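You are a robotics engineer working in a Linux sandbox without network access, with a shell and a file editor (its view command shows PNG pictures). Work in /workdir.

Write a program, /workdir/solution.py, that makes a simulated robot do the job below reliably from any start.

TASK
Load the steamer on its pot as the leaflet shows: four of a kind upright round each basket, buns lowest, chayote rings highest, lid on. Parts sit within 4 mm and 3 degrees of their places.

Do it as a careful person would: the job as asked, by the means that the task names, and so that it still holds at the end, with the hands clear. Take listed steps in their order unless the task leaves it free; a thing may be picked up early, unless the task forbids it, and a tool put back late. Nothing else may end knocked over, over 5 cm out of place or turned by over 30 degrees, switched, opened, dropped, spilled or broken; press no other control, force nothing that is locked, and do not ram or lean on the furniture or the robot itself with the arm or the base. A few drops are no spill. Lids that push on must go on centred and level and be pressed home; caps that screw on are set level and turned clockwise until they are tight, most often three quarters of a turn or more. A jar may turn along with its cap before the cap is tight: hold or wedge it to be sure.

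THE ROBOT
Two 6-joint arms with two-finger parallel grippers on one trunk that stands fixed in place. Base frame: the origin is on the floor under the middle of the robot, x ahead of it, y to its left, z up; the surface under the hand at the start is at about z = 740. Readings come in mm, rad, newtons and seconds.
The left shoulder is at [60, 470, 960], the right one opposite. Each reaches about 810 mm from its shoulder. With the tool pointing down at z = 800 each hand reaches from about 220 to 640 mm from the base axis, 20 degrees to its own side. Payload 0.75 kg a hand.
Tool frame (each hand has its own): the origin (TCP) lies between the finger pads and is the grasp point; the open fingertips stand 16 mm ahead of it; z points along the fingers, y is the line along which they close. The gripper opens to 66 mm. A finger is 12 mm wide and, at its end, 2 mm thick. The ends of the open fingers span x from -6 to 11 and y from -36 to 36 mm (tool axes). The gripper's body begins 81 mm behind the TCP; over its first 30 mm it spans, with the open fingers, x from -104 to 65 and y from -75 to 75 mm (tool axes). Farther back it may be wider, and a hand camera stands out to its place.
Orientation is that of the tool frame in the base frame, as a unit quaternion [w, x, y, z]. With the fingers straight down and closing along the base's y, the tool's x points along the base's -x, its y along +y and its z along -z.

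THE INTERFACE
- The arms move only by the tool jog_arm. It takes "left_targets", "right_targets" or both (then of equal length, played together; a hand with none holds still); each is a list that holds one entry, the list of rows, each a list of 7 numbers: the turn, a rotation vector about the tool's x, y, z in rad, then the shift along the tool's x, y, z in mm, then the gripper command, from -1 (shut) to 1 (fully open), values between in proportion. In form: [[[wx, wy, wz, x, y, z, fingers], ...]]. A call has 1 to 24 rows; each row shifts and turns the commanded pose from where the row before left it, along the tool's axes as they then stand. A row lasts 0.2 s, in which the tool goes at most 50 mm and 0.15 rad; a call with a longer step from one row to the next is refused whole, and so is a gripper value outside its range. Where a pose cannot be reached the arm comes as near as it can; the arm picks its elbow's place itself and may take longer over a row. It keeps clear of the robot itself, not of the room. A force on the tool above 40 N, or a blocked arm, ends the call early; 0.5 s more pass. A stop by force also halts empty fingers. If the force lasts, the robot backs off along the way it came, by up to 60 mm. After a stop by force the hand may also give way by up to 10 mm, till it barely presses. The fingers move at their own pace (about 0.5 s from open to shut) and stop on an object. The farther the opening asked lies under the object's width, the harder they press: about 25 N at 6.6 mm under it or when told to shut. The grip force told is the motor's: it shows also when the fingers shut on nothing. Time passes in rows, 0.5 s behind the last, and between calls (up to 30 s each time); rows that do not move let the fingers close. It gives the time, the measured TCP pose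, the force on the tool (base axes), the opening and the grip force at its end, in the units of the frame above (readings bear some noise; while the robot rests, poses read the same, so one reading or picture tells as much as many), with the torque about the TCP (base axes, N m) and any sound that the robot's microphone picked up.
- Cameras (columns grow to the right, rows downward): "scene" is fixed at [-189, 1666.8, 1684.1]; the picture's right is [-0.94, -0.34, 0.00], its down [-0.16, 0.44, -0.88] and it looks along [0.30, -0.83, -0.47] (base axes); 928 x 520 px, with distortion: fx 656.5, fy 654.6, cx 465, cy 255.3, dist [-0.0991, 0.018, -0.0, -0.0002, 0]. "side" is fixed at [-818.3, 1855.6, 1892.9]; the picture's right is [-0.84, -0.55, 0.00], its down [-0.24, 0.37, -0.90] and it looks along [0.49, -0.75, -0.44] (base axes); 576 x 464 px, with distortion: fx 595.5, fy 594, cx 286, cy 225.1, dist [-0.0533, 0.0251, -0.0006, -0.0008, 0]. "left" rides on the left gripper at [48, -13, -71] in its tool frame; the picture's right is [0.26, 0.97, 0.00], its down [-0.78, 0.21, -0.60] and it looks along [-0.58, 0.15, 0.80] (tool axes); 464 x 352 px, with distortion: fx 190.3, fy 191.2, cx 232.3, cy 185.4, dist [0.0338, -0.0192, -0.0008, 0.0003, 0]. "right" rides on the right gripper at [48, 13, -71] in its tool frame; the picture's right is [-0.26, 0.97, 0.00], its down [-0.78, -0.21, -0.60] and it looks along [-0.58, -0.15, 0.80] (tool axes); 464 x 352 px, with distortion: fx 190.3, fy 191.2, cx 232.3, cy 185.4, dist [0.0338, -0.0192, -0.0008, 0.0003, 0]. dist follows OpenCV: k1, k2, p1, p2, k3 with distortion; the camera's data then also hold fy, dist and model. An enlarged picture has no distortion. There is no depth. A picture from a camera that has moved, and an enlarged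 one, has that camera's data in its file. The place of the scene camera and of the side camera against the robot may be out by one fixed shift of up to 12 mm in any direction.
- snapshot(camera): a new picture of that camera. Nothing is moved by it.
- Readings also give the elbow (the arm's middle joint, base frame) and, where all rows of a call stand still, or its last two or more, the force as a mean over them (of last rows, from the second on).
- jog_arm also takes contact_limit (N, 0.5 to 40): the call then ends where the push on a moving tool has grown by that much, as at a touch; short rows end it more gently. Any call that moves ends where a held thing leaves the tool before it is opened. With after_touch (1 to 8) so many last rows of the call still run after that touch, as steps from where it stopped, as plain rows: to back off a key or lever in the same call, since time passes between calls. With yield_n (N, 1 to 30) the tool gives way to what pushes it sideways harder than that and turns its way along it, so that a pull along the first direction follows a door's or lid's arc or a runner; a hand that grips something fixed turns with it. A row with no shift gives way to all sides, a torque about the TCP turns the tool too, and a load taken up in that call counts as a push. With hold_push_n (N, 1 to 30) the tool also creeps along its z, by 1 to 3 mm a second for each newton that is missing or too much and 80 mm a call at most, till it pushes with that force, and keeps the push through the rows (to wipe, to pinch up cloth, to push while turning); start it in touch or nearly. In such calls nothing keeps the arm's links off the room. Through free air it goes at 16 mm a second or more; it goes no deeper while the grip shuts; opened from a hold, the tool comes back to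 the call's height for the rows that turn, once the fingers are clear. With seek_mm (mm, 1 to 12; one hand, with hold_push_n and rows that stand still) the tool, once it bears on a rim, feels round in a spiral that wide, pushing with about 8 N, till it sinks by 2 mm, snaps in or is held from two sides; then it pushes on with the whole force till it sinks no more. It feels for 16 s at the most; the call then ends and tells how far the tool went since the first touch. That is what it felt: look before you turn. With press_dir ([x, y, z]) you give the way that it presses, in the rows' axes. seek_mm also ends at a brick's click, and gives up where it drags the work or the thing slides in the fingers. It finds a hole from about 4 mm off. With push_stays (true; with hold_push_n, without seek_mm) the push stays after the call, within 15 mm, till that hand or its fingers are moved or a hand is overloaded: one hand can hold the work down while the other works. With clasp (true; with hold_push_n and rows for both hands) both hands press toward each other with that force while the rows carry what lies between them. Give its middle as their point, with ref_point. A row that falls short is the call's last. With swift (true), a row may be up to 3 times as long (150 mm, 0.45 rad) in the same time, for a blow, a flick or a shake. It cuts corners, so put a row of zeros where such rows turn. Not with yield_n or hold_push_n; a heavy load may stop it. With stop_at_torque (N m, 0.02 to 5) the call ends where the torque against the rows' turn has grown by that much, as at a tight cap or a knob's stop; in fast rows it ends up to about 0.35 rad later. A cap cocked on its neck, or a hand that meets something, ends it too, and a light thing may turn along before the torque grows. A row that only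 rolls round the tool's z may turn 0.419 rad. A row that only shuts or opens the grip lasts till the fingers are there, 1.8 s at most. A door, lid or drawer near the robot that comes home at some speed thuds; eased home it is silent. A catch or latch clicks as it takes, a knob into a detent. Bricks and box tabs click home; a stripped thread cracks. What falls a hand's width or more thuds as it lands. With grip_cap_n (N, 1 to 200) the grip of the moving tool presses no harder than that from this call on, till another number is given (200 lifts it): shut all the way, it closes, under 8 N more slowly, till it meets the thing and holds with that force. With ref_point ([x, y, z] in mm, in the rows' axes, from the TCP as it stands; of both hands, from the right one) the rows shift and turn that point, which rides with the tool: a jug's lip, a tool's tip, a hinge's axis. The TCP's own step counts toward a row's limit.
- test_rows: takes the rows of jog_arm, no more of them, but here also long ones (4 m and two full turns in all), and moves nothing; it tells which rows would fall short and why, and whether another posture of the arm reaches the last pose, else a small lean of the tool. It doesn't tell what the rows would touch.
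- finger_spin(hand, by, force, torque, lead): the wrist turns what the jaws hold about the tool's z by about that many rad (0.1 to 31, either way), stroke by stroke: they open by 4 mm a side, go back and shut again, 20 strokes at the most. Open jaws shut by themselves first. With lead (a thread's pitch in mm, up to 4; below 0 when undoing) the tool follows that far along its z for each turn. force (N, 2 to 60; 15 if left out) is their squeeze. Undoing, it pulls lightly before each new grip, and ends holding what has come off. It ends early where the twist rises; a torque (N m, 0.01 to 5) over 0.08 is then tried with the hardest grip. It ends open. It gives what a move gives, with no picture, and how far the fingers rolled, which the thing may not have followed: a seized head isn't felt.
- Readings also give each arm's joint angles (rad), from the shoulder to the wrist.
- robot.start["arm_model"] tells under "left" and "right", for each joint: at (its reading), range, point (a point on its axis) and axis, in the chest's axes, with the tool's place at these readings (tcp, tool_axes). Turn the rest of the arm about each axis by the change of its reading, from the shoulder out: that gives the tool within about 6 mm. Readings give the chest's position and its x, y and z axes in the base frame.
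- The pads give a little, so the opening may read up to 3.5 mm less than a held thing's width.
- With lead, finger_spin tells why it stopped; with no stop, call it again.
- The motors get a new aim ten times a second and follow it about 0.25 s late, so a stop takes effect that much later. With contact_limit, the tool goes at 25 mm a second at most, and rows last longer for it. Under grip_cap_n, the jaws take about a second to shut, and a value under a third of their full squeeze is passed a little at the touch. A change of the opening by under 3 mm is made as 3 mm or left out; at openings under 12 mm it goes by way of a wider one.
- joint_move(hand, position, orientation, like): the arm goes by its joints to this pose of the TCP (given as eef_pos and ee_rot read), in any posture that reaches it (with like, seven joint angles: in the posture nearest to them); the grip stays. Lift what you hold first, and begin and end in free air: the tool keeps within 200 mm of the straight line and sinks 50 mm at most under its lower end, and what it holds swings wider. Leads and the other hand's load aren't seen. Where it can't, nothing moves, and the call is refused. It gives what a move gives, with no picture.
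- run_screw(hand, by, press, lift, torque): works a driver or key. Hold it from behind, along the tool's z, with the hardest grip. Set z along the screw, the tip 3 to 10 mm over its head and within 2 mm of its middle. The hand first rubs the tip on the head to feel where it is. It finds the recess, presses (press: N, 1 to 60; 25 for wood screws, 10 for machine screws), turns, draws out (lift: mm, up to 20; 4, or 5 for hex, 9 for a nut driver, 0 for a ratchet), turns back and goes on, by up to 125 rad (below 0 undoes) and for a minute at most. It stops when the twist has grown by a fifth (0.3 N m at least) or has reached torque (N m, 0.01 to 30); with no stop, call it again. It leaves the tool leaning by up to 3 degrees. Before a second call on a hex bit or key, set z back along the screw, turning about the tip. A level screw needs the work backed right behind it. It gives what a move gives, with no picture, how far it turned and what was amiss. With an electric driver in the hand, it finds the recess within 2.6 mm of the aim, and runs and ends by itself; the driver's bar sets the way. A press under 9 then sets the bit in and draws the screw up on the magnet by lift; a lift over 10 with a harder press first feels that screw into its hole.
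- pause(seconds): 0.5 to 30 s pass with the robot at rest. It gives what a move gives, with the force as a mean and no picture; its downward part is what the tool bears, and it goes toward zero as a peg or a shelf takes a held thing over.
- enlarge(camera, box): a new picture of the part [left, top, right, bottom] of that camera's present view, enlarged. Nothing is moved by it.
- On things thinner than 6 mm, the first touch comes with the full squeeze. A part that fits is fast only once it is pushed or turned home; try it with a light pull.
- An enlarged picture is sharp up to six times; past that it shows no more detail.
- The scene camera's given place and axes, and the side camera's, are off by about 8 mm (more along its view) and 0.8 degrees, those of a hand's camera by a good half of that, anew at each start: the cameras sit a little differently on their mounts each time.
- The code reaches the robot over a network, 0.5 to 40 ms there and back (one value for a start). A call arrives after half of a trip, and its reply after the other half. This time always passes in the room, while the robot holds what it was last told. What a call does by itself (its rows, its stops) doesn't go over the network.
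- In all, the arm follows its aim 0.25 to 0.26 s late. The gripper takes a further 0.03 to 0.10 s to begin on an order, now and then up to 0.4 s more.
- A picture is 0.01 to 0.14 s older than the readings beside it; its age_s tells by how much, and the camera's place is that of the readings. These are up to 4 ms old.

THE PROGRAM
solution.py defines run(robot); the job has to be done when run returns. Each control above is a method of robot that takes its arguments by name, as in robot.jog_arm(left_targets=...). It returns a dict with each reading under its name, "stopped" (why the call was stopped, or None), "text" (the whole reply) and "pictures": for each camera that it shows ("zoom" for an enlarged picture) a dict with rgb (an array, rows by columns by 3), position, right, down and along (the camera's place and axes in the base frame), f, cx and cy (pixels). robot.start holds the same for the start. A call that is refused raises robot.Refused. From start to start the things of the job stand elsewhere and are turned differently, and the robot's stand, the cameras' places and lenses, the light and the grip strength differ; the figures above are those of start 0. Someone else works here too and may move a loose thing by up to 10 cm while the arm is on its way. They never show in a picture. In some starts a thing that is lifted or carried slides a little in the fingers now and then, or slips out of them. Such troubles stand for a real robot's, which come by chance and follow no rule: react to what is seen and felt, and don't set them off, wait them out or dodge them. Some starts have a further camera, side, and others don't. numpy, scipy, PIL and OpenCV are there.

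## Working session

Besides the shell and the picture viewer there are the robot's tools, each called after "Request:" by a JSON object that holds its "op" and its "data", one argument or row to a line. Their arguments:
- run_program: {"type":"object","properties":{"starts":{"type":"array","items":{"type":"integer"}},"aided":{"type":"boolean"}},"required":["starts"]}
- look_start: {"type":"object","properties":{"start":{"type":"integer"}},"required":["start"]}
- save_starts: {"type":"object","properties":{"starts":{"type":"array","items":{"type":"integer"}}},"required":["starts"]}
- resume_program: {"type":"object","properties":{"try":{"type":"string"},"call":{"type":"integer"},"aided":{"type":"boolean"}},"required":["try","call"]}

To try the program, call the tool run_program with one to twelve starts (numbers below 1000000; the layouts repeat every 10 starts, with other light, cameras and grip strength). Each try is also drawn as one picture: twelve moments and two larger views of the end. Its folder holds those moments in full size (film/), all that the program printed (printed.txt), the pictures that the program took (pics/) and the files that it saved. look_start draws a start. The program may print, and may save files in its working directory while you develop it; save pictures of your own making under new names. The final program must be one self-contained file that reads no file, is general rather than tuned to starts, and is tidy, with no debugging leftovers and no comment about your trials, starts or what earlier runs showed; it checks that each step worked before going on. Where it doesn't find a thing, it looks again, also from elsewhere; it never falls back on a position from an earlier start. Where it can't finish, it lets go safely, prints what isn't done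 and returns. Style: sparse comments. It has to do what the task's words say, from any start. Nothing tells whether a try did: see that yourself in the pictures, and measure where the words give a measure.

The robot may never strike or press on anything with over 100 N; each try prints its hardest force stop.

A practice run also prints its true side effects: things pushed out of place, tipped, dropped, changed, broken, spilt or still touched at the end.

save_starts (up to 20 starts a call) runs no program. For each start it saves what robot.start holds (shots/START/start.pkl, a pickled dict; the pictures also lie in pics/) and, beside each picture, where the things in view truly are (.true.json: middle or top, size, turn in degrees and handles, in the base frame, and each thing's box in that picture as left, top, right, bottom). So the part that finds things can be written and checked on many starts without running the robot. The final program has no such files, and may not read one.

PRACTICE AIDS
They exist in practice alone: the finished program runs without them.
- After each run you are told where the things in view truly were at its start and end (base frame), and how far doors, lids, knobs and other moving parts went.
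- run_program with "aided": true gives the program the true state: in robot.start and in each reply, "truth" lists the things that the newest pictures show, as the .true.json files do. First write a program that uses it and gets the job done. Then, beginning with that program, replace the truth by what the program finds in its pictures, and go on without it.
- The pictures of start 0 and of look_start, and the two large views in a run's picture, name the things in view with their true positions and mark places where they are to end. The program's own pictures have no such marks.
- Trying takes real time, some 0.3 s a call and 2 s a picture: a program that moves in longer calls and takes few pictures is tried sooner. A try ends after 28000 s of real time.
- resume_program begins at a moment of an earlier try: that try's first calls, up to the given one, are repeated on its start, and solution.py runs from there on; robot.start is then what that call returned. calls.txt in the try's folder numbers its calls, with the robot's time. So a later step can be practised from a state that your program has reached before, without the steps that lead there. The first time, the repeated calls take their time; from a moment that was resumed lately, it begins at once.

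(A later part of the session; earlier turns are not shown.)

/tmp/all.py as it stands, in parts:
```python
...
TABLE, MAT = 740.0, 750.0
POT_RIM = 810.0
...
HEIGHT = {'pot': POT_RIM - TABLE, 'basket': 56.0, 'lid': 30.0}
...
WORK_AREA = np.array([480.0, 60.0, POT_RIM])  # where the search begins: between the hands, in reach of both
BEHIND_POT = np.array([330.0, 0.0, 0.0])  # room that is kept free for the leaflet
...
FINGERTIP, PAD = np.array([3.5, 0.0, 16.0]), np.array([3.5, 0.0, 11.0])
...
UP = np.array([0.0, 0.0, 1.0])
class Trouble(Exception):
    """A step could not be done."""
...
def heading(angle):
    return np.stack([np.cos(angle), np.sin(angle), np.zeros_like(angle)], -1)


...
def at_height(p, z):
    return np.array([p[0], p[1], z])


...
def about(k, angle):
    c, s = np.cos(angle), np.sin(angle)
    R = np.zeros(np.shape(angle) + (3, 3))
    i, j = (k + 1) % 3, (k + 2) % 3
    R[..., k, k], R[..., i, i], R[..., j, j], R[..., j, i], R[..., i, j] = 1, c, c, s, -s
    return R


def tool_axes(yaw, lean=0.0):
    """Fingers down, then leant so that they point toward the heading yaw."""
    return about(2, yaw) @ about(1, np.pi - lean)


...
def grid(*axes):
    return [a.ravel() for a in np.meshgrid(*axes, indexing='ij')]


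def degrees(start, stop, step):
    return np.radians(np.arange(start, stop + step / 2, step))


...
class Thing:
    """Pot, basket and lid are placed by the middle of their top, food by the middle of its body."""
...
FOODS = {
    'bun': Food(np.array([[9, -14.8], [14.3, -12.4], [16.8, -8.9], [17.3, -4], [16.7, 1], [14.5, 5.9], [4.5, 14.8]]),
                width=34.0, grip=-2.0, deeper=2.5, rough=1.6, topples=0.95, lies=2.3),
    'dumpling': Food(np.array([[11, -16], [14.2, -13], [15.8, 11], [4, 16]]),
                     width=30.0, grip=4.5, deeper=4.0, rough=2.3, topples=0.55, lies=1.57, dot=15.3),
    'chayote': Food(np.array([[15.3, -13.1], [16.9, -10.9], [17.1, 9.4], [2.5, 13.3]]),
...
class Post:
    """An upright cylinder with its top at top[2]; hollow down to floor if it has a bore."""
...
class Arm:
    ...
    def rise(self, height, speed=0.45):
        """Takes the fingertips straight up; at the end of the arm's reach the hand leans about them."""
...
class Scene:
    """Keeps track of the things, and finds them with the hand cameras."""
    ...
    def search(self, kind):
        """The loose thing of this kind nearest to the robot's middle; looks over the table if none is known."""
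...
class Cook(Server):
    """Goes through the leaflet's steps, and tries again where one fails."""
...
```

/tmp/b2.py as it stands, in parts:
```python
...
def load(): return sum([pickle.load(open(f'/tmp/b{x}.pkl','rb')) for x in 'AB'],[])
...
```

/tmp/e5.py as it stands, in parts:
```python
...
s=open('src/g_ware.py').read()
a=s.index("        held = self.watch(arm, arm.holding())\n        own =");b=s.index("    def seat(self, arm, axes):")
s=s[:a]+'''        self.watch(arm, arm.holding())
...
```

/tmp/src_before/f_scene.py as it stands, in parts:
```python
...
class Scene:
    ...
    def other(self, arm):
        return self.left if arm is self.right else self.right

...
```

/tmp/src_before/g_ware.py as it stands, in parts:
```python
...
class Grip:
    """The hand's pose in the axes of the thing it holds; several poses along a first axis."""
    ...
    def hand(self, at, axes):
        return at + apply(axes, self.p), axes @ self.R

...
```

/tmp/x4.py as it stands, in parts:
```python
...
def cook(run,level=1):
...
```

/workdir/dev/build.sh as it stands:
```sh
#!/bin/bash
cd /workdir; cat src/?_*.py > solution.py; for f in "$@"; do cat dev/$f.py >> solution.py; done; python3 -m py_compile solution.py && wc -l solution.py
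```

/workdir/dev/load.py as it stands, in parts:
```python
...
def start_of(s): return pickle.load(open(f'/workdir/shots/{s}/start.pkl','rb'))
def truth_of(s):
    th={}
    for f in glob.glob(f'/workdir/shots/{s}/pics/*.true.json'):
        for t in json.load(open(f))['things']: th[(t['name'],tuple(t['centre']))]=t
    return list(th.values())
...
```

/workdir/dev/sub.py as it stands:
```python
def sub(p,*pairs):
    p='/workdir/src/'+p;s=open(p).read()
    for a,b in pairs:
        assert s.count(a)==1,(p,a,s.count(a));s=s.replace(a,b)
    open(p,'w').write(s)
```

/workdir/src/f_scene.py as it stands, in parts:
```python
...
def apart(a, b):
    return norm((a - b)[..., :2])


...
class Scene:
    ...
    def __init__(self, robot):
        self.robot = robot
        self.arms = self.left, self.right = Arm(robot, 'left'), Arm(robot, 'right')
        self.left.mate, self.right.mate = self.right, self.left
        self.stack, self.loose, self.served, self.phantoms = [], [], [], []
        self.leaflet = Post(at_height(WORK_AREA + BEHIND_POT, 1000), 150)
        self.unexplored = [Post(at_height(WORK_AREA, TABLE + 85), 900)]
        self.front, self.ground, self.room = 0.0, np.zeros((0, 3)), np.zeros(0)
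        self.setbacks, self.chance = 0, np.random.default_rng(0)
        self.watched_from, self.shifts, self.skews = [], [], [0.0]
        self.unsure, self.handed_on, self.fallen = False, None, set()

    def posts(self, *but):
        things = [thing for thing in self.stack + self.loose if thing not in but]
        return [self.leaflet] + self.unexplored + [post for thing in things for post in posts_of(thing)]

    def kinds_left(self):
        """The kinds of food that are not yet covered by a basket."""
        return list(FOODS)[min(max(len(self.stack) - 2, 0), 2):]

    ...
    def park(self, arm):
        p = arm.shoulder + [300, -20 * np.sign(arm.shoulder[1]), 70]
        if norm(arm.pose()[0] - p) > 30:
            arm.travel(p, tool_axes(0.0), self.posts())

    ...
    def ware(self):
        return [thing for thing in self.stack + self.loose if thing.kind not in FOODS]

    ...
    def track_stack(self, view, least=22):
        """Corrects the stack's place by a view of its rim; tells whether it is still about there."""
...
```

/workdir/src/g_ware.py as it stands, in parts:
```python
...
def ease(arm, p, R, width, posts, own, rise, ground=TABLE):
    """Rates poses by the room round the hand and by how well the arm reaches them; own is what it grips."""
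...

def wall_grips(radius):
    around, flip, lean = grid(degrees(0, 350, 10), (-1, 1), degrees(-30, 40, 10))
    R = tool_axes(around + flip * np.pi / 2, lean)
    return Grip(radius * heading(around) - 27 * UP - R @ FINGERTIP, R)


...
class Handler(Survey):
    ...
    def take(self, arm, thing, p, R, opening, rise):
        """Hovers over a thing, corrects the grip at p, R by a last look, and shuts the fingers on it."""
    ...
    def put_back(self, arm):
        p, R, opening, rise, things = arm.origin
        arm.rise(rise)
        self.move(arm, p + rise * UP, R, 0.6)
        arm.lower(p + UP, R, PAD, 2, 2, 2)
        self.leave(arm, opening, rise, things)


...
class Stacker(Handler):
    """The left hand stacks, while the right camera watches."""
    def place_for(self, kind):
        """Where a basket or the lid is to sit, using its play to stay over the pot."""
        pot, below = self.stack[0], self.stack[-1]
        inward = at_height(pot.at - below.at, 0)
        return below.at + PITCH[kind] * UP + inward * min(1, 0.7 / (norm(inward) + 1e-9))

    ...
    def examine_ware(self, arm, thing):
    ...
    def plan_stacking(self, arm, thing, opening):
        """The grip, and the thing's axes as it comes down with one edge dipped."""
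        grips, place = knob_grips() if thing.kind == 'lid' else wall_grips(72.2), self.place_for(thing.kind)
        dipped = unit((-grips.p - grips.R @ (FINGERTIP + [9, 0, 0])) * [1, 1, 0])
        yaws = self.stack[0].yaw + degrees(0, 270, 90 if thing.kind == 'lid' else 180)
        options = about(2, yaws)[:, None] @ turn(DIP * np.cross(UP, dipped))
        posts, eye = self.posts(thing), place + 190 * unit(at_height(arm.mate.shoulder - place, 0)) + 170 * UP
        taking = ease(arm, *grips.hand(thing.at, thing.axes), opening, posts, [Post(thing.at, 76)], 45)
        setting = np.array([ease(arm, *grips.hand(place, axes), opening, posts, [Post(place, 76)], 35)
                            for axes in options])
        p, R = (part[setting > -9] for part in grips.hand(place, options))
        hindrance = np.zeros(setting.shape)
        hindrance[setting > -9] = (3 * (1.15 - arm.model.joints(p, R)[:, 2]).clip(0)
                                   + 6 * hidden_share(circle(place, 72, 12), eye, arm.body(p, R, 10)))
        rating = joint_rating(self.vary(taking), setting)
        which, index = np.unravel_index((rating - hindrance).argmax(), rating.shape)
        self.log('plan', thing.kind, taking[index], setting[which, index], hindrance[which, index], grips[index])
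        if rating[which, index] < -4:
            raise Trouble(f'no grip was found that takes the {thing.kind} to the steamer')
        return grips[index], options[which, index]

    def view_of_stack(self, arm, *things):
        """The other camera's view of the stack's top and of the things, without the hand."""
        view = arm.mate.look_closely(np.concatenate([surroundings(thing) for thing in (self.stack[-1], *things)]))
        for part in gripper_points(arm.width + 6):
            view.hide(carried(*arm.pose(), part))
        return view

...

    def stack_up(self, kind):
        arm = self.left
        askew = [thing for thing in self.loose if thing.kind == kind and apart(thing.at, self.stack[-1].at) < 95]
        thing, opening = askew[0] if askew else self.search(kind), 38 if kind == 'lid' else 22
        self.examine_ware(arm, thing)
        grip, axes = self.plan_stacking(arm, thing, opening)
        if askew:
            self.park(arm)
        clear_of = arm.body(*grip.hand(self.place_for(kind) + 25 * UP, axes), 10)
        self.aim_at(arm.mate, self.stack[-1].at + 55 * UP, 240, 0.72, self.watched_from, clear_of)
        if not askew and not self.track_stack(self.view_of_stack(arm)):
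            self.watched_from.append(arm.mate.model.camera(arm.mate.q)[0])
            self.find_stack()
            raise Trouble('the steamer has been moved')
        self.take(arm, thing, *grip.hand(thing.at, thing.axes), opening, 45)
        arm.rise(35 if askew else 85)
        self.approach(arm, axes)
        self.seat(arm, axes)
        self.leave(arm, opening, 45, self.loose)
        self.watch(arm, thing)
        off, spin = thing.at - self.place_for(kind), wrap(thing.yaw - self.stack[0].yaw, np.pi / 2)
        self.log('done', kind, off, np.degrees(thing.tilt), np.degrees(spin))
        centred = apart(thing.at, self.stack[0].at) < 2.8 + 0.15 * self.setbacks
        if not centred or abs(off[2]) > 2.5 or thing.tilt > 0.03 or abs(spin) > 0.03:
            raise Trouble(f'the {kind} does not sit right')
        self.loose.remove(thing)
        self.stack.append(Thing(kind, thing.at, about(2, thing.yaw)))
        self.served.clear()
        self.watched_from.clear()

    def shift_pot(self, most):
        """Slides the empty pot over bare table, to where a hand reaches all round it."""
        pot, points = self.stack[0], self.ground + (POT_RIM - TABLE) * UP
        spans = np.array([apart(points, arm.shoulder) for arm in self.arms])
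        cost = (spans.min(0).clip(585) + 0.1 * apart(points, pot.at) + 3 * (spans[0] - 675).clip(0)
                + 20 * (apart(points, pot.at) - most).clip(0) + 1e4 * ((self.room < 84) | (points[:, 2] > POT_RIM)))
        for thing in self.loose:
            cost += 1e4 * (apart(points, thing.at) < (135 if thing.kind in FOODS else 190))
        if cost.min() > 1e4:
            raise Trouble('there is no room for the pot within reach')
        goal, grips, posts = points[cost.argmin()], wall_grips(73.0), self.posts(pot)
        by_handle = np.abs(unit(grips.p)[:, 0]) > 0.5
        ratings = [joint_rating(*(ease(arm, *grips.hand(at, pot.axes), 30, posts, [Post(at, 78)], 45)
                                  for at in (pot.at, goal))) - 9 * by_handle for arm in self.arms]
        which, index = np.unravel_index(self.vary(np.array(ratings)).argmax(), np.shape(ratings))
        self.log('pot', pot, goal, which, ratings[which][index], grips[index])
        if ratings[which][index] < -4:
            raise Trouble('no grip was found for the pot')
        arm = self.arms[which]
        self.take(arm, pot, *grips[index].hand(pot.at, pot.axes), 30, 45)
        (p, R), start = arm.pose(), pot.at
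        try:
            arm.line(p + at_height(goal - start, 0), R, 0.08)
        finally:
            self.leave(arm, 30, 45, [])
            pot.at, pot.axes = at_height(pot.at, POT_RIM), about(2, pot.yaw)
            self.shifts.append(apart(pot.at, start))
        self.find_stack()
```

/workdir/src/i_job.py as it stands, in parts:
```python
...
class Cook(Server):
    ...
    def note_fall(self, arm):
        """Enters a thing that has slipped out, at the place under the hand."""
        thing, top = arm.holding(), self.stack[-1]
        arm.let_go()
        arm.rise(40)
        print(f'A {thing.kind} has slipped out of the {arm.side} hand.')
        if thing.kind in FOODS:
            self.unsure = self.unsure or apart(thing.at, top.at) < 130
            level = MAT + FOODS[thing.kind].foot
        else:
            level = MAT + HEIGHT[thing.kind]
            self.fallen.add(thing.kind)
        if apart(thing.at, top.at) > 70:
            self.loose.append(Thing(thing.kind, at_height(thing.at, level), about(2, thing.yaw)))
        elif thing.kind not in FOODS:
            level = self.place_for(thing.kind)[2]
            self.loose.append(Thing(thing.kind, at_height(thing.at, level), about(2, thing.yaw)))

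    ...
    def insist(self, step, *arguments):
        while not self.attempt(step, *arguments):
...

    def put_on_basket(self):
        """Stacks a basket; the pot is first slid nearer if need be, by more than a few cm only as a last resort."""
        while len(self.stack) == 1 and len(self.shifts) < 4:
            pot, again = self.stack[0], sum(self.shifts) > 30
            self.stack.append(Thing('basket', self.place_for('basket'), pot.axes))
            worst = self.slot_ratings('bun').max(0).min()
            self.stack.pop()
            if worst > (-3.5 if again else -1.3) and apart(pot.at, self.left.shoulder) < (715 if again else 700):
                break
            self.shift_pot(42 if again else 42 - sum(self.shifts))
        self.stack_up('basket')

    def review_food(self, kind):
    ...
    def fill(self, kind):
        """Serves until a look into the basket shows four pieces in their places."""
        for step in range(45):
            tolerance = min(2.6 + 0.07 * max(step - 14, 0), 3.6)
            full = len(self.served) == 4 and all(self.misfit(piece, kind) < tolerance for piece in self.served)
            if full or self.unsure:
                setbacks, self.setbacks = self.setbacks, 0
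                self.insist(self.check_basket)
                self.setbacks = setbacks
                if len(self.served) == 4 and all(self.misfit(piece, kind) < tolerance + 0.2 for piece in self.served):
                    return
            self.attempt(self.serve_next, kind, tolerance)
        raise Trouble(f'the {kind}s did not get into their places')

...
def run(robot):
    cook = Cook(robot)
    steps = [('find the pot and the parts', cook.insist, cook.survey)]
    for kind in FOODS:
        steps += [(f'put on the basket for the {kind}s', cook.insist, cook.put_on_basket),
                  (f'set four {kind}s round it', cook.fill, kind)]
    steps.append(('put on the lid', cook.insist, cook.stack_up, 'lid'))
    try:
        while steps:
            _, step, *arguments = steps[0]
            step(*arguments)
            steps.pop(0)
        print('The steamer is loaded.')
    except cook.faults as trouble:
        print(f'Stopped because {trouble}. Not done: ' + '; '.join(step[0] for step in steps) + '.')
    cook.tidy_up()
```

```bash
cd /workdir && rm -rf /tmp/src_v3 && cp -r src /tmp/src_v3 && cat > /tmp/e3.py <<'EOF'
exec(open('dev/sub.py').read())
sub('g_ware.py',
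('''def wall_grips(radius):
    around, flip, lean = grid(degrees(0, 350, 10), (-1, 1), degrees(-30, 40, 10))
    R = tool_axes(around + flip * np.pi / 2, lean)
    return Grip(radius * heading(around) - 27 * UP - R @ FINGERTIP, R)
''','''def wall_grips(radius, places):
    around, flip, lean = grid(places, (-1, 1), degrees(-35, 40, 5))
    yaw = around + flip * np.pi / 2
    tips, R = radius * heading(around) + 18 * np.tan(lean)[:, None] * heading(yaw) - 27 * UP, tool_axes(yaw, lean)
    return Grip(tips - R @ FINGERTIP, R)


def basket_grips():
    """The pads lie flat on one of the wall's sixteen sides, so that shutting them does not twist the basket."""
    return wall_grips(70.8, degrees(11.25, 348.75, 22.5))
'''),
('wall_grips(72.2)','basket_grips()'),
('wall_grips(73.0)','wall_grips(73.0, degrees(0, 350, 10))'))
EOF
python3 /tmp/e3.py; cat > /tmp/p1.py <<'EOF'
exec(open('/workdir/dev/load.py').read())
def old_grips():
    around, flip, lean = grid(degrees(0, 350, 10), (-1, 1), degrees(-30, 40, 10))
    R = tool_axes(around + flip * np.pi / 2, lean)
    return Grip(72.2 * heading(around) - 27 * UP - R @ FINGERTIP, R)
new_grips=basket_grips
class Rob:
    def __init__(s,k): s.start=start_of(k)
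OUT=[]
def log(self,*a):
    g=a[-1];OUT.append('%.1f/%.1f h%.1f l%+3.0f'%(a[2],a[3],a[4],np.degrees(np.arcsin(-g.R[2,0]))))
Scene.log=log
for k in range(10):
    T=truth_of(k);pot=[t for t in T if 'pot' in t['name']][0]
    B=[Thing('basket',at_height(t['centre'],806.),about(2,np.radians(t['yaw']))) for t in T if 'basket' in t['name']]
    L=[Thing('lid',at_height(t['centre'],780.),np.eye(3)) for t in T if 'lid' in t['name']]
    at={6:(506,-37),9:(475,-36)}.get(k,pot['centre'])
    for dy in ((0,-3,-6,-9) if k in(6,9) else (0,)):
      for name,G in(('old',old_grips),('new',new_grips)):
        basket_grips=G;c=Cook(Rob(k));OUT.clear()
        c.stack=[Thing('pot',at_height(np.array(at,float)+([-5,-15] if k in(6,9) else 0),810.),about(2,np.radians(pot['yaw']+dy)))];c.loose=B+L
        c.leaflet=Post(at_height(np.array(pot['centre'])+BEHIND_POT,1000),150);c.unexplored=[Post(at_height(WORK_AREA,MAT),900)]
        for i in range(len(B)):
            t=c.search('basket')
            try: c.plan_stacking(c.left,t,22)
            except Trouble as e: OUT.append('FAIL')
            c.loose.remove(t);c.stack.append(Thing('basket',c.place_for('basket'),c.stack[0].axes))
        print(k,dy,name,' | '.join(OUT))
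EOF
python3 /tmp/p1.py
```

```text
0 0 old 6.0/5.9 h1.5 l +0 | 6.0/5.9 h1.5 l +0 | 6.0/5.9 h1.6 l +0
0 0 new 6.0/5.9 h1.5 l +0 | 5.9/5.9 h1.5 l +5 | 5.9/5.9 h1.5 l +5
1 0 old 5.8/5.8 h1.7 l+10 | 5.6/5.6 h1.5 l+20 | 5.6/5.6 h1.7 l+20
1 0 new 5.8/5.8 h1.8 l+10 | 5.8/5.8 h2.1 l+10 | 5.4/5.4 h1.5 l+25
2 0 old 5.8/5.8 h1.5 l+10 | 5.8/5.8 h1.5 l+10 | 5.8/5.8 h1.7 l+10
2 0 new 5.9/5.9 h1.5 l +5 | 5.9/5.9 h1.6 l +5 | 5.8/5.8 h1.7 l+10
3 0 old 5.8/5.8 h1.6 l+10 | 5.6/5.6 h1.5 l+20 | 5.6/5.6 h1.5 l+20
3 0 new 5.8/5.8 h1.7 l+10 | 5.8/5.8 h1.9 l+10 | 5.4/5.4 h1.5 l+25
4 0 old 6.0/5.9 h1.0 l +0 | 6.0/5.9 h1.0 l +0 | 6.0/5.9 h1.1 l +0
4 0 new 6.0/5.9 h1.5 l +0 | 6.0/5.9 h1.5 l +0 | 6.0/5.9 h1.5 l +0
5 0 old 5.8/5.8 h1.7 l+10 | 5.6/5.6 h1.5 l+20 | 5.6/5.6 h1.6 l+20
5 0 new 5.8/5.8 h1.7 l+10 | 5.8/5.8 h2.0 l+10 | 5.4/5.4 h1.5 l-30
6 0 old 5.2/5.3 h2.6 l+30 | 5.4/5.4 h2.7 l-30 | 5.4/5.1 h2.5 l-30
6 0 new 4.9/5.1 h2.4 l-35 | 5.4/5.4 h3.4 l-30 | 5.1/5.1 h3.3 l-35
6 -3 old 5.2/5.3 h2.6 l+30 | 5.4/5.4 h2.7 l-30 | 5.4/5.3 h3.0 l-30
6 -3 new 4.7/4.8 h2.0 l+35 | 4.7/4.8 h2.2 l+35 | 5.1/5.1 h3.3 l-35
6 -6 old 5.2/5.3 h2.6 l+30 | 5.4/5.4 h2.6 l-30 | 5.4/5.3 h3.0 l-30
6 -6 new 4.7/4.8 h2.0 l+35 | 4.7/4.8 h2.2 l+35 | 5.1/5.1 h3.3 l-35
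6 -9 old 5.2/5.3 h2.6 l+30 | 5.4/5.4 h2.6 l-30 | 5.4/5.1 h2.5 l-30
6 -9 new 4.7/4.8 h2.0 l+35 | 5.1/5.1 h2.5 l-35 | 5.1/5.1 h2.8 l-35
7 0 old 6.0/5.9 h1.5 l +0 | 6.0/5.9 h1.0 l +0 | 6.0/5.9 h1.0 l +0
7 0 new 6.0/5.9 h1.5 l +0 | 6.0/5.9 h1.5 l +0 | 6.0/5.9 h1.5 l +0
8 0 old 5.8/5.8 h1.6 l+10 | 5.6/5.6 h1.5 l+20 | 5.6/5.6 h1.6 l+20
8 0 new 5.8/5.8 h1.7 l+10 | 5.8/5.9 h2.2 l +5 | 5.4/5.4 h1.5 l+25
9 0 old 5.4/5.4 h1.5 l-30 | 5.4/5.4 h1.7 l-30 | 5.4/5.4 h2.0 l-30
9 0 new 5.5/5.5 h2.5 l-25 | 5.1/5.1 h2.0 l-35 | 5.1/5.1 h2.3 l-35
9 -3 old 5.4/5.4 h1.6 l-30 | 5.4/5.4 h1.7 l-30 | 5.4/5.4 h2.0 l-30
9 -3 new 5.4/5.4 h2.2 l-30 | 5.4/5.4 h2.4 l-30 | 5.4/5.4 h2.6 l-30
9 -6 old 5.4/5.4 h1.5 l-30 | 5.2/5.3 h2.0 l+30 | 5.4/5.4 h1.9 l-30
9 -6 new 5.4/5.4 h2.2 l-30 | 5.4/5.4 h2.4 l-30 | 5.4/5.4 h2.7 l-30
9 -9 old 5.4/5.4 h1.5 l-30 | 5.4/5.4 h2.2 l-30 | 5.4/5.4 h1.9 l-30
9 -9 new 5.4/5.4 h2.3 l-30 | 5.4/5.4 h2.4 l-30 | 5.1/5.1 h2.3 l-35
```

```bash
cd /workdir && cat > /tmp/e4.py <<'EOF'
exec(open('dev/sub.py').read())
sub('g_ware.py',
('''    def stack_up(self, kind):
        arm = self.left
        askew = [thing for thing in self.loose if thing.kind == kind and apart(thing.at, self.stack[-1].at) < 95]
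        thing, opening = askew[0] if askew else self.search(kind), 38 if kind == 'lid' else 22
        self.examine_ware(arm, thing)
        grip, axes = self.plan_stacking(arm, thing, opening)
        if askew:
            self.park(arm)
''','''    def lies_on_stack(self, thing):
        return apart(thing.at, self.stack[-1].at) < 95

    def take_off(self, arm, thing, grip, opening):
        """Brings what lies badly on the stack to the roomiest place from which a basket or the lid was taken."""
        place = max(self.vacated, key=lambda at: min(apart(at, other.at) for other in self.ware()))
        place = at_height(place, MAT + HEIGHT[thing.kind])
        p, R = grip.hand(place, about(2, degrees(0, 345, 15)))
        best = ease(arm, p, R, opening, self.posts(thing), [Post(place, 76)], 45).argmax()
        self.take(arm, thing, *grip.hand(thing.at, thing.axes), opening, 45)
        arm.origin = p[best], R[best], opening, 45, self.loose
        self.unsure = True
        self.put_back(arm)

    def stack_up(self, kind, tolerance):
        """Adds a basket or the lid, unless one has to come off first or the food has to be looked at again."""
        arm = self.left
        askew = [thing for thing in self.loose if thing.kind == kind and self.lies_on_stack(thing)]
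        thing, opening = askew[0] if askew else self.search(kind), 38 if kind == 'lid' else 22
        self.examine_ware(arm, thing)
        grip, axes = self.plan_stacking(arm, thing, opening)
        if self.lies_on_stack(thing):
            return self.take_off(arm, thing, grip, opening)
        if self.unsure and self.served:
            return
        self.vacated.append(thing.at)
'''),
('if not askew and not self.track_stack(self.view_of_stack(arm)):','if not self.track_stack(self.view_of_stack(arm)):'),
('arm.rise(35 if askew else 85)','arm.rise(85)'),
('< 2.8 + 0.15 * self.setbacks','< tolerance'))
sub('f_scene.py',
('self.watched_from, self.shifts, self.skews = [], [], [0.0]','self.watched_from, self.vacated, self.shifts, self.skews = [], [], [], [0.0]'))
sub('i_job.py',
('''        if thing.kind in FOODS:
            self.unsure = self.unsure or apart(thing.at, top.at) < 130
            level''','''        self.unsure = self.unsure or apart(thing.at, top.at) < 150
        if thing.kind in FOODS:
            level'''),
('''    def put_on_basket(self):
        """Stacks a basket; the pot is first slid nearer if need be, by more than a few cm only as a last resort."""
''','''    def stack_next(self, kind, tolerance):
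        """The empty pot is first slid nearer if need be, by more than a few cm only as a last resort."""
'''),
('''        self.stack_up('basket')
''','''        self.stack_up(kind, tolerance)

    def put_on(self, kind):
        """Stacks a basket or the lid; where that has gone amiss, the food under it is gone over anew."""
        level = len(self.stack)
        for tolerance in np.linspace(2.9, 3.7, 6):
            self.insist(self.stack_next, kind, tolerance)
            if len(self.stack) > level:
                return
            if level > 1:
                self.fill(self.kinds_left()[0])
        raise Trouble(f'the {kind} would not sit right')
'''),
('cook.insist, cook.put_on_basket)',"cook.put_on, 'basket')"),
("cook.insist, cook.stack_up, 'lid')","cook.put_on, 'lid')"))
EOF
python3 /tmp/e4.py
cat > dev/retry.py <<'EOF'


_grasp, _stack_up = Handler.grasp, Stacker.stack_up
def grasp(self, arm, thing):
    if thing.kind not in FOODS and thing.at[2] > POT_RIM + 30:
        self.log('regrip', thing.kind)
    _grasp(self, arm, thing)
Handler.grasp = grasp
def stack_up(self, kind, tolerance):
    _stack_up(self, kind, -1 if tolerance < 2.95 else tolerance)
Stacker.stack_up = stack_up
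EOF
python3 dev/final.py; sh dev/build.sh spy retry
```

```text
used once: ['run'] ['INTER_LINEAR', 'CV_32FC1', 'INTER_CUBIC', 'BORDER_REPLICATE'] []
undefined: set()
2515 lines; longest 120
2592 solution.py
```

Request:
{"op": "run_program", "data": {
  "starts": [186,196,199,179,195,191,197,198],
  "aided": true
}}

```text
start 186: the program ran to its end; ended at 1486 s after 889 calls; force stops 0; side effects: none; picture: runs/033_start186/film.png
truly, at the start (base frame, mm): small steamer pot middle [542.0, -19.0, 775.0], turned -90.0 degrees; small bamboo basket middle [387.0, 203.0, 778.0], turned -88.0 degrees; white bun middle [650.0, -438.0, 765.0], turned 86.0 degrees; white bun middle [370.0, -254.0, 765.0], turned 1.0 degrees; white bun middle [488.0, -381.0, 765.0], turned -137.0 degrees; white bun middle [543.0, -474.0, 765.0], turned 61.0 degrees; small bamboo basket middle [553.0, 208.0, 778.0], turned -63.0 degrees; yellow pork dumpling middle [332.0, -142.0, 755.0], turned 6.0 degrees; yellow pork dumpling middle [551.0, -390.0, 766.0], turned -19.0 degrees; yellow pork dumpling middle [434.0, -219.0, 766.0], turned 30.0 degrees; yellow pork dumpling middle [615.0, -529.0, 755.0], turned -5.0 degrees; small bamboo basket middle [352.0, 378.0, 778.0], turned 88.0 degrees; stuffed chayote ring middle [627.0, -356.0, 763.0], turned 58.0 degrees; stuffed chayote ring middle [337.0, -469.0, 763.0], turned 26.0 degrees; stuffed chayote ring middle [520.0, -181.0, 763.0], turned 75.0 degrees; stuffed chayote ring middle [629.0, -214.0, 763.0], turned -159.0 degrees
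truly, at the end (base frame, mm): small steamer pot middle [505.0, -39.0, 775.0], turned -92.0 degrees; small bamboo basket middle [505.0, -39.0, 830.0], turned 90.0 degrees; white bun middle [531.0, -66.0, 829.0], turned 143.0 degrees; white bun middle [478.0, -64.0, 829.0], turned 41.0 degrees; white bun middle [480.0, -12.0, 829.0], turned 147.0 degrees; white bun middle [533.0, -12.0, 829.0], turned -93.0 degrees; small bamboo basket middle [506.0, -39.0, 878.0], turned -91.0 degrees; yellow pork dumpling middle [480.0, -64.0, 878.0], turned 145.0 degrees; yellow pork dumpling middle [531.0, -64.0, 878.0], turned 100.0 degrees; yellow pork dumpling middle [532.0, -12.0, 878.0], turned 133.0 degrees; yellow pork dumpling middle [479.0, -12.0, 878.0], turned 113.0 degrees; small bamboo basket middle [504.0, -37.0, 926.0], turned -91.0 degrees; stuffed chayote ring middle [530.0, -64.0, 923.0], turned 118.0 degrees; stuffed chayote ring middle [477.0, -64.0, 923.0], turned -47.0 degrees; stuffed chayote ring middle [531.0, -12.0, 923.0], turned -102.0 degrees; woven steamer lid middle [505.0, -37.0, 970.0], turned 88.0 degrees
T 142 the basket does not sit right
T 325 the basket does not sit right
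T 610 the basket does not sit right
T 815 the lid does not sit right
The steamer is loaded.

start 196: the program ran to its end; ended at 1451 s after 852 calls; force stops 0; side effects: none; picture: runs/033_start196/film.png
truly, at the start (base frame, mm): small steamer pot middle [542.0, -19.0, 775.0], turned -90.0 degrees; small bamboo basket middle [387.0, 203.0, 778.0], turned -88.0 degrees; white bun middle [650.0, -438.0, 765.0], turned 86.0 degrees; white bun middle [370.0, -254.0, 765.0], turned 1.0 degrees; white bun middle [488.0, -381.0, 765.0], turned -137.0 degrees; white bun middle [543.0, -474.0, 765.0], turned 61.0 degrees; small bamboo basket middle [553.0, 208.0, 778.0], turned -63.0 degrees; yellow pork dumpling middle [332.0, -142.0, 755.0], turned 6.0 degrees; yellow pork dumpling middle [551.0, -390.0, 766.0], turned -19.0 degrees; yellow pork dumpling middle [434.0, -219.0, 766.0], turned 30.0 degrees; yellow pork dumpling middle [615.0, -529.0, 755.0], turned -5.0 degrees; small bamboo basket middle [352.0, 378.0, 778.0], turned 88.0 degrees; stuffed chayote ring middle [627.0, -356.0, 763.0], turned 58.0 degrees; stuffed chayote ring middle [337.0, -469.0, 763.0], turned 26.0 degrees; stuffed chayote ring middle [520.0, -181.0, 763.0], turned 75.0 degrees; stuffed chayote ring middle [629.0, -214.0, 763.0], turned -159.0 degrees
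truly, at the end (base frame, mm): small steamer pot middle [509.0, -34.0, 775.0], turned -91.0 degrees; small bamboo basket middle [508.0, -34.0, 830.0], turned 89.0 degrees; white bun middle [483.0, -8.0, 829.0], turned -179.0 degrees; white bun middle [534.0, -8.0, 829.0], turned -123.0 degrees; white bun middle [483.0, -61.0, 829.0], turned -92.0 degrees; white bun middle [534.0, -61.0, 829.0], turned 41.0 degrees; small bamboo basket middle [509.0, -34.0, 878.0], turned -91.0 degrees; yellow pork dumpling middle [481.0, -59.0, 878.0], turned 140.0 degrees; yellow pork dumpling middle [534.0, -60.0, 878.0], turned 106.0 degrees; yellow pork dumpling middle [535.0, -9.0, 878.0], turned -91.0 degrees; yellow pork dumpling middle [484.0, -8.0, 878.0], turned 113.0 degrees; small bamboo basket middle [510.0, -35.0, 926.0], turned -91.0 degrees; stuffed chayote ring middle [484.0, -6.0, 923.0], turned -132.0 degrees; stuffed chayote ring middle [535.0, -61.0, 923.0], turned -160.0 degrees; stuffed chayote ring middle [483.0, -60.0, 923.0], turned -30.0 degrees; stuffed chayote ring middle [536.0, -9.0, 923.0], turned 9.0 degrees
T 140 the basket does not sit right
T 320 the basket does not sit right
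T 566 the basket does not sit right
T 657 a chayote is not where it was
T 664 a chayote has been moved
T 795 the lid does not sit right
The steamer is loaded.

start 199: the program ran to its end; ended at 1700 s after 987 calls; force stops 0; side effects: none; picture: runs/033_start199/film.png
truly, at the start (base frame, mm): small steamer pot middle [481.0, -34.0, 775.0], turned 9.0 degrees; small bamboo basket middle [381.0, 214.0, 778.0], turned -93.0 degrees; white bun middle [292.0, -443.0, 759.0], turned 94.0 degrees; white bun middle [505.0, -493.0, 765.0], turned 9.0 degrees; white bun middle [402.0, -239.0, 765.0], turned 96.0 degrees; white bun middle [402.0, -483.0, 765.0], turned 174.0 degrees; small bamboo basket middle [547.0, 206.0, 778.0], turned -68.0 degrees; yellow pork dumpling middle [638.0, -251.0, 766.0], turned -70.0 degrees; yellow pork dumpling middle [668.0, -442.0, 755.0], turned -88.0 degrees; yellow pork dumpling middle [341.0, -503.0, 756.0], turned 160.0 degrees; yellow pork dumpling middle [489.0, -411.0, 766.0], turned -168.0 degrees; small bamboo basket middle [356.0, 455.0, 775.0], turned 3.0 degrees; stuffed chayote ring middle [652.0, -312.0, 759.0], turned 108.0 degrees; stuffed chayote ring middle [553.0, -261.0, 763.0], turned -93.0 degrees; stuffed chayote ring middle [419.0, -342.0, 763.0], turned -103.0 degrees; stuffed chayote ring middle [589.0, -495.0, 763.0], turned -177.0 degrees
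truly, at the end (base frame, mm): small steamer pot middle [481.0, -34.0, 775.0], turned 9.0 degrees; small bamboo basket middle [481.0, -34.0, 830.0], turned -171.0 degrees; white bun middle [459.0, -64.0, 829.0], turned -20.0 degrees; white bun middle [451.0, -12.0, 829.0], turned -73.0 degrees; white bun middle [502.0, -6.0, 829.0], turned -8.0 degrees; small bamboo basket middle [482.0, -35.0, 878.0], turned -171.0 degrees; yellow pork dumpling middle [503.0, -4.0, 878.0], turned 31.0 degrees; yellow pork dumpling middle [459.0, -64.0, 878.0], turned -135.0 degrees; yellow pork dumpling middle [451.0, -12.0, 878.0], turned 122.0 degrees; small bamboo basket middle [481.0, -34.0, 926.0], turned -171.0 degrees; stuffed chayote ring middle [450.0, -12.0, 923.0], turned -146.0 degrees; stuffed chayote ring middle [503.0, -3.0, 923.0], turned 9.0 degrees; stuffed chayote ring middle [460.0, -62.0, 923.0], turned -49.0 degrees; stuffed chayote ring middle [512.0, -55.0, 923.0], turned -68.0 degrees; woven steamer lid middle [482.0, -33.0, 970.0], turned -82.0 degrees; black board middle [476.0, -335.0, 745.0], turned -95.0 degrees
T 105 the basket does not sit right
T 386 the basket does not sit right
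T 627 the basket does not sit right
T 840 the lid does not sit right
T 894 a lid is not where it was
T 900 a lid is not where it was
T 907 a lid is not where it was
T 916 a lid is not where it was
T 925 a lid is not where it was
T 935 a lid is not where it was
T 943 a lid is not where it was
The steamer is loaded.

start 179: the program ran to its end; ended at 1624 s after 931 calls; force stops 0; side effects: none; picture: runs/033_start179/film.png
truly, at the start (base frame, mm): small steamer pot middle [481.0, -34.0, 775.0], turned 9.0 degrees; small bamboo basket middle [381.0, 214.0, 778.0], turned -93.0 degrees; white bun middle [292.0, -443.0, 759.0], turned 94.0 degrees; white bun middle [505.0, -493.0, 765.0], turned 9.0 degrees; white bun middle [402.0, -239.0, 765.0], turned 96.0 degrees; white bun middle [402.0, -483.0, 765.0], turned 174.0 degrees; small bamboo basket middle [547.0, 206.0, 778.0], turned -68.0 degrees; yellow pork dumpling middle [638.0, -251.0, 766.0], turned -70.0 degrees; yellow pork dumpling middle [668.0, -442.0, 755.0], turned -88.0 degrees; yellow pork dumpling middle [341.0, -503.0, 756.0], turned 160.0 degrees; yellow pork dumpling middle [489.0, -411.0, 766.0], turned -168.0 degrees; small bamboo basket middle [356.0, 455.0, 775.0], turned 3.0 degrees; stuffed chayote ring middle [652.0, -312.0, 759.0], turned 108.0 degrees; stuffed chayote ring middle [553.0, -261.0, 763.0], turned -93.0 degrees; stuffed chayote ring middle [419.0, -342.0, 763.0], turned -103.0 degrees; stuffed chayote ring middle [589.0, -495.0, 763.0], turned -177.0 degrees
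truly, at the end (base frame, mm): small steamer pot middle [481.0, -34.0, 775.0], turned 9.0 degrees; small bamboo basket middle [480.0, -34.0, 830.0], turned -171.0 degrees; white bun middle [510.0, -56.0, 829.0], turned -102.0 degrees; white bun middle [460.0, -63.0, 829.0], turned 59.0 degrees; white bun middle [501.0, -5.0, 829.0], turned -17.0 degrees; white bun middle [449.0, -12.0, 829.0], turned -112.0 degrees; small bamboo basket middle [479.0, -34.0, 878.0], turned -171.0 degrees; yellow pork dumpling middle [500.0, -5.0, 878.0], turned 29.0 degrees; yellow pork dumpling middle [457.0, -65.0, 878.0], turned -107.0 degrees; yellow pork dumpling middle [450.0, -13.0, 878.0], turned 92.0 degrees; small bamboo basket middle [479.0, -34.0, 926.0], turned 9.0 degrees; stuffed chayote ring middle [450.0, -12.0, 923.0], turned -135.0 degrees; stuffed chayote ring middle [501.0, -3.0, 923.0], turned 9.0 degrees; stuffed chayote ring middle [458.0, -64.0, 923.0], turned -50.0 degrees; stuffed chayote ring middle [509.0, -55.0, 923.0], turned 64.0 degrees; woven steamer lid middle [479.0, -34.0, 970.0], turned -81.0 degrees
T 102 the basket does not sit right
T 303 the basket does not sit right
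T 452 a chayote was taken for something else
T 502 a dumpling is not where it was
T 507 a dumpling has been moved
T 586 the basket does not sit right
T 617 a basket is not where it was
T 625 a basket is not where it was
T 786 the right arm was stopped in row 7 (right hand): the held thing left the tool; the command
A chayote has slipped out of the right hand.
T 842 the lid does not sit right
T 879 a lid is not where it was
T 886 a lid is not where it was
T 892 a lid is not where it was
The steamer is loaded.

start 195: the program ran to its end; ended at 1792 s after 1013 calls; force stops 0; side effects: none; picture: runs/033_start195/film.png
truly, at the start (base frame, mm): small steamer pot middle [493.0, 39.0, 775.0], turned -173.0 degrees; small bamboo basket middle [398.0, 280.0, 778.0], turned -91.0 degrees; white bun middle [507.0, -159.0, 765.0], turned -1.0 degrees; white bun middle [326.0, -461.0, 755.0], turned -33.0 degrees; white bun middle [623.0, -200.0, 765.0], turned 142.0 degrees; white bun middle [457.0, -429.0, 765.0], turned -151.0 degrees; small bamboo basket middle [564.0, 276.0, 778.0], turned -66.0 degrees; yellow pork dumpling middle [345.0, -343.0, 766.0], turned -171.0 degrees; yellow pork dumpling middle [466.0, -371.0, 766.0], turned 128.0 degrees; yellow pork dumpling middle [332.0, -76.0, 755.0], turned -10.0 degrees; yellow pork dumpling middle [324.0, -280.0, 766.0], turned -169.0 degrees; small bamboo basket middle [402.0, 446.0, 778.0], turned -41.0 degrees; stuffed chayote ring middle [675.0, -264.0, 757.0], turned 91.0 degrees; stuffed chayote ring middle [345.0, -163.0, 763.0], turned 108.0 degrees; stuffed chayote ring middle [617.0, -424.0, 763.0], turned 95.0 degrees; stuffed chayote ring middle [585.0, -307.0, 763.0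], turned -19.0 degrees
truly, at the end (base frame, mm): small steamer pot middle [493.0, 39.0, 775.0], turned -173.0 degrees; small bamboo basket middle [492.0, 38.0, 830.0], turned -172.0 degrees; white bun middle [521.0, 15.0, 829.0], turned -173.0 degrees; white bun middle [463.0, 61.0, 829.0], turned -74.0 degrees; white bun middle [515.0, 67.0, 829.0], turned 169.0 degrees; white bun middle [470.0, 9.0, 829.0], turned -28.0 degrees; small bamboo basket middle [493.0, 37.0, 878.0], turned 7.0 degrees; yellow pork dumpling middle [516.0, 68.0, 878.0], turned 85.0 degrees; yellow pork dumpling middle [471.0, 10.0, 878.0], turned -91.0 degrees; yellow pork dumpling middle [464.0, 60.0, 878.0], turned -22.0 degrees; yellow pork dumpling middle [523.0, 16.0, 878.0], turned -50.0 degrees; small bamboo basket middle [491.0, 38.0, 926.0], turned -172.0 degrees; stuffed chayote ring middle [463.0, 61.0, 923.0], turned -159.0 degrees; stuffed chayote ring middle [521.0, 17.0, 923.0], turned 129.0 degrees; stuffed chayote ring middle [469.0, 9.0, 923.0], turned -129.0 degrees; stuffed chayote ring middle [515.0, 67.0, 923.0], turned -131.0 degrees
T 102 the basket does not sit right
T 382 the basket does not sit right
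T 671 the basket does not sit right
T 958 the lid does not sit right
The steamer is loaded.

start 191: the program ran to its end; ended at 1606 s after 935 calls; force stops 0; side effects: none; picture: runs/033_start191/film.png
truly, at the start (base frame, mm): small steamer pot middle [481.0, 23.0, 775.0], turned -91.0 degrees; small bamboo basket middle [341.0, 272.0, 778.0], turned -95.0 degrees; white bun middle [286.0, -293.0, 765.0], turned 163.0 degrees; white bun middle [329.0, -111.0, 765.0], turned -103.0 degrees; white bun middle [367.0, -305.0, 765.0], turned -165.0 degrees; white bun middle [374.0, -429.0, 765.0], turned 20.0 degrees; small bamboo basket middle [506.0, 259.0, 778.0], turned -70.0 degrees; yellow pork dumpling middle [580.0, -348.0, 766.0], turned 34.0 degrees; yellow pork dumpling middle [447.0, -401.0, 766.0], turned 78.0 degrees; yellow pork dumpling middle [566.0, -262.0, 766.0], turned -92.0 degrees; yellow pork dumpling middle [512.0, -226.0, 766.0], turned -78.0 degrees; small bamboo basket middle [354.0, 438.0, 778.0], turned -45.0 degrees; stuffed chayote ring middle [417.0, -163.0, 763.0], turned -110.0 degrees; stuffed chayote ring middle [342.0, -367.0, 763.0], turned 104.0 degrees; stuffed chayote ring middle [260.0, -379.0, 759.0], turned 135.0 degrees; stuffed chayote ring middle [558.0, -148.0, 763.0], turned 55.0 degrees
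truly, at the end (base frame, mm): small steamer pot middle [481.0, 23.0, 775.0], turned -91.0 degrees; small bamboo basket middle [481.0, 23.0, 830.0], turned 89.0 degrees; white bun middle [455.0, -3.0, 829.0], turned -157.0 degrees; white bun middle [505.0, -5.0, 829.0], turned -67.0 degrees; white bun middle [508.0, 48.0, 829.0], turned -20.0 degrees; white bun middle [455.0, 49.0, 829.0], turned -24.0 degrees; small bamboo basket middle [481.0, 22.0, 878.0], turned -91.0 degrees; yellow pork dumpling middle [454.0, 49.0, 878.0], turned -100.0 degrees; yellow pork dumpling middle [454.0, -2.0, 878.0], turned 113.0 degrees; yellow pork dumpling middle [507.0, 49.0, 878.0], turned 55.0 degrees; yellow pork dumpling middle [507.0, -4.0, 878.0], turned 93.0 degrees; small bamboo basket middle [480.0, 23.0, 926.0], turned 90.0 degrees; stuffed chayote ring middle [455.0, 51.0, 923.0], turned -80.0 degrees; stuffed chayote ring middle [507.0, 48.0, 923.0], turned -53.0 degrees; stuffed chayote ring middle [453.0, -3.0, 923.0], turned -14.0 degrees; stuffed chayote ring middle [506.0, -3.0, 923.0], turned -29.0 degrees
T 105 the basket does not sit right
T 336 the basket does not sit right
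T 597 the basket does not sit right
T 871 the lid does not sit right
The steamer is loaded.

start 197: the program ran to its end; ended at 1884 s after 1008 calls; force stops 0; side effects: none; picture: runs/033_start197/film.png
truly, at the start (base frame, mm): small steamer pot middle [389.0, 103.0, 775.0], turned -6.0 degrees; small bamboo basket middle [351.0, 358.0, 778.0], turned -94.0 degrees; white bun middle [313.0, -24.0, 765.0], turned -179.0 degrees; white bun middle [586.0, -45.0, 765.0], turned -167.0 degrees; white bun middle [375.0, -389.0, 753.0], turned -63.0 degrees; white bun middle [254.0, -181.0, 755.0], turned -139.0 degrees; small bamboo basket middle [516.0, 345.0, 778.0], turned -69.0 degrees; yellow pork dumpling middle [367.0, -173.0, 766.0], turned 28.0 degrees; yellow pork dumpling middle [420.0, -81.0, 766.0], turned 126.0 degrees; yellow pork dumpling middle [633.0, -153.0, 755.0], turned 85.0 degrees; yellow pork dumpling middle [432.0, -326.0, 766.0], turned -92.0 degrees; small bamboo basket middle [363.0, 523.0, 778.0], turned -44.0 degrees; stuffed chayote ring middle [299.0, -108.0, 763.0], turned 33.0 degrees; stuffed chayote ring middle [234.0, -344.0, 757.0], turned -94.0 degrees; stuffed chayote ring middle [462.0, -216.0, 763.0], turned -20.0 degrees; stuffed chayote ring middle [571.0, -328.0, 763.0], turned -31.0 degrees
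truly, at the end (base frame, mm): small steamer pot middle [389.0, 103.0, 775.0], turned -6.0 degrees; small bamboo basket middle [388.0, 104.0, 830.0], turned -5.0 degrees; white bun middle [412.0, 75.0, 829.0], turned 127.0 degrees; white bun middle [360.0, 80.0, 829.0], turned 105.0 degrees; white bun middle [416.0, 128.0, 829.0], turned 38.0 degrees; white bun middle [364.0, 132.0, 829.0], turned 25.0 degrees; small bamboo basket middle [388.0, 104.0, 878.0], turned 174.0 degrees; yellow pork dumpling middle [359.0, 79.0, 878.0], turned -70.0 degrees; yellow pork dumpling middle [411.0, 75.0, 878.0], turned 111.0 degrees; yellow pork dumpling middle [364.0, 132.0, 878.0], turned -68.0 degrees; yellow pork dumpling middle [416.0, 127.0, 878.0], turned 16.0 degrees; small bamboo basket middle [387.0, 103.0, 926.0], turned 175.0 degrees; stuffed chayote ring middle [412.0, 75.0, 923.0], turned 18.0 degrees; stuffed chayote ring middle [364.0, 131.0, 923.0], turned -136.0 degrees; stuffed chayote ring middle [416.0, 127.0, 923.0], turned 70.0 degrees; stuffed chayote ring middle [360.0, 79.0, 923.0], turned -125.0 degrees
T 99 the basket does not sit right
T 283 a bun is not where it was
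T 294 a bun is not where it was
T 302 a bun is not where it was
T 393 the basket does not sit right
T 495 a dumpling is not where it was
T 502 a dumpling has been moved
T 685 the basket does not sit right
T 951 the lid does not sit right
The steamer is loaded.

start 198: the program ran to its end; ended at 1890 s after 1050 calls; force stops 0; side effects: none; picture: runs/033_start198/film.png
truly, at the start (base frame, mm): small steamer pot middle [474.0, 22.0, 775.0], turned -3.0 degrees; small bamboo basket middle [397.0, 238.0, 778.0], turned -96.0 degrees; white bun middle [494.0, -510.0, 755.0], turned 111.0 degrees; white bun middle [405.0, -328.0, 765.0], turned 174.0 degrees; white bun middle [339.0, -359.0, 765.0], turned -155.0 degrees; white bun middle [482.0, -395.0, 765.0], turned -47.0 degrees; small bamboo basket middle [562.0, 220.0, 778.0], turned -71.0 degrees; yellow pork dumpling middle [627.0, -246.0, 766.0], turned -131.0 degrees; yellow pork dumpling middle [562.0, -346.0, 766.0], turned -10.0 degrees; yellow pork dumpling middle [546.0, -529.0, 755.0], turned 176.0 degrees; yellow pork dumpling middle [305.0, -226.0, 756.0], turned -75.0 degrees; small bamboo basket middle [415.0, 403.0, 778.0], turned -46.0 degrees; stuffed chayote ring middle [614.0, -178.0, 763.0], turned -172.0 degrees; stuffed chayote ring middle [518.0, -232.0, 763.0], turned -179.0 degrees; stuffed chayote ring middle [308.0, -419.0, 759.0], turned -160.0 degrees; stuffed chayote ring middle [323.0, -502.0, 759.0], turned -162.0 degrees
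truly, at the end (base frame, mm): small steamer pot middle [473.0, 23.0, 775.0], turned -3.0 degrees; small bamboo basket middle [473.0, 22.0, 830.0], turned 177.0 degrees; white bun middle [501.0, 47.0, 829.0], turned -153.0 degrees; white bun middle [497.0, -5.0, 829.0], turned 179.0 degrees; white bun middle [449.0, 49.0, 829.0], turned -124.0 degrees; white bun middle [446.0, -4.0, 829.0], turned -100.0 degrees; small bamboo basket middle [473.0, 22.0, 878.0], turned 177.0 degrees; yellow pork dumpling middle [496.0, -3.0, 878.0], turned -156.0 degrees; yellow pork dumpling middle [501.0, 47.0, 878.0], turned -99.0 degrees; yellow pork dumpling middle [445.0, -2.0, 878.0], turned -88.0 degrees; yellow pork dumpling middle [448.0, 52.0, 878.0], turned -154.0 degrees; small bamboo basket middle [474.0, 23.0, 926.0], turned 177.0 degrees; stuffed chayote ring middle [497.0, -4.0, 923.0], turned 160.0 degrees; stuffed chayote ring middle [449.0, 50.0, 923.0], turned 30.0 degrees; stuffed chayote ring middle [446.0, -2.0, 923.0], turned -82.0 degrees; stuffed chayote ring middle [500.0, 48.0, 923.0], turned -72.0 degrees
T 103 the basket does not sit right
T 170 the right arm was stopped in row 5 (right hand): the held thing left the tool; the command
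T 174 in recovery the right arm was stopped in row 3 (right hand): the held thing left the tool; the command
T 410 the basket does not sit right
T 678 the basket does not sit right
T 985 the lid does not sit right
The steamer is loaded.
```

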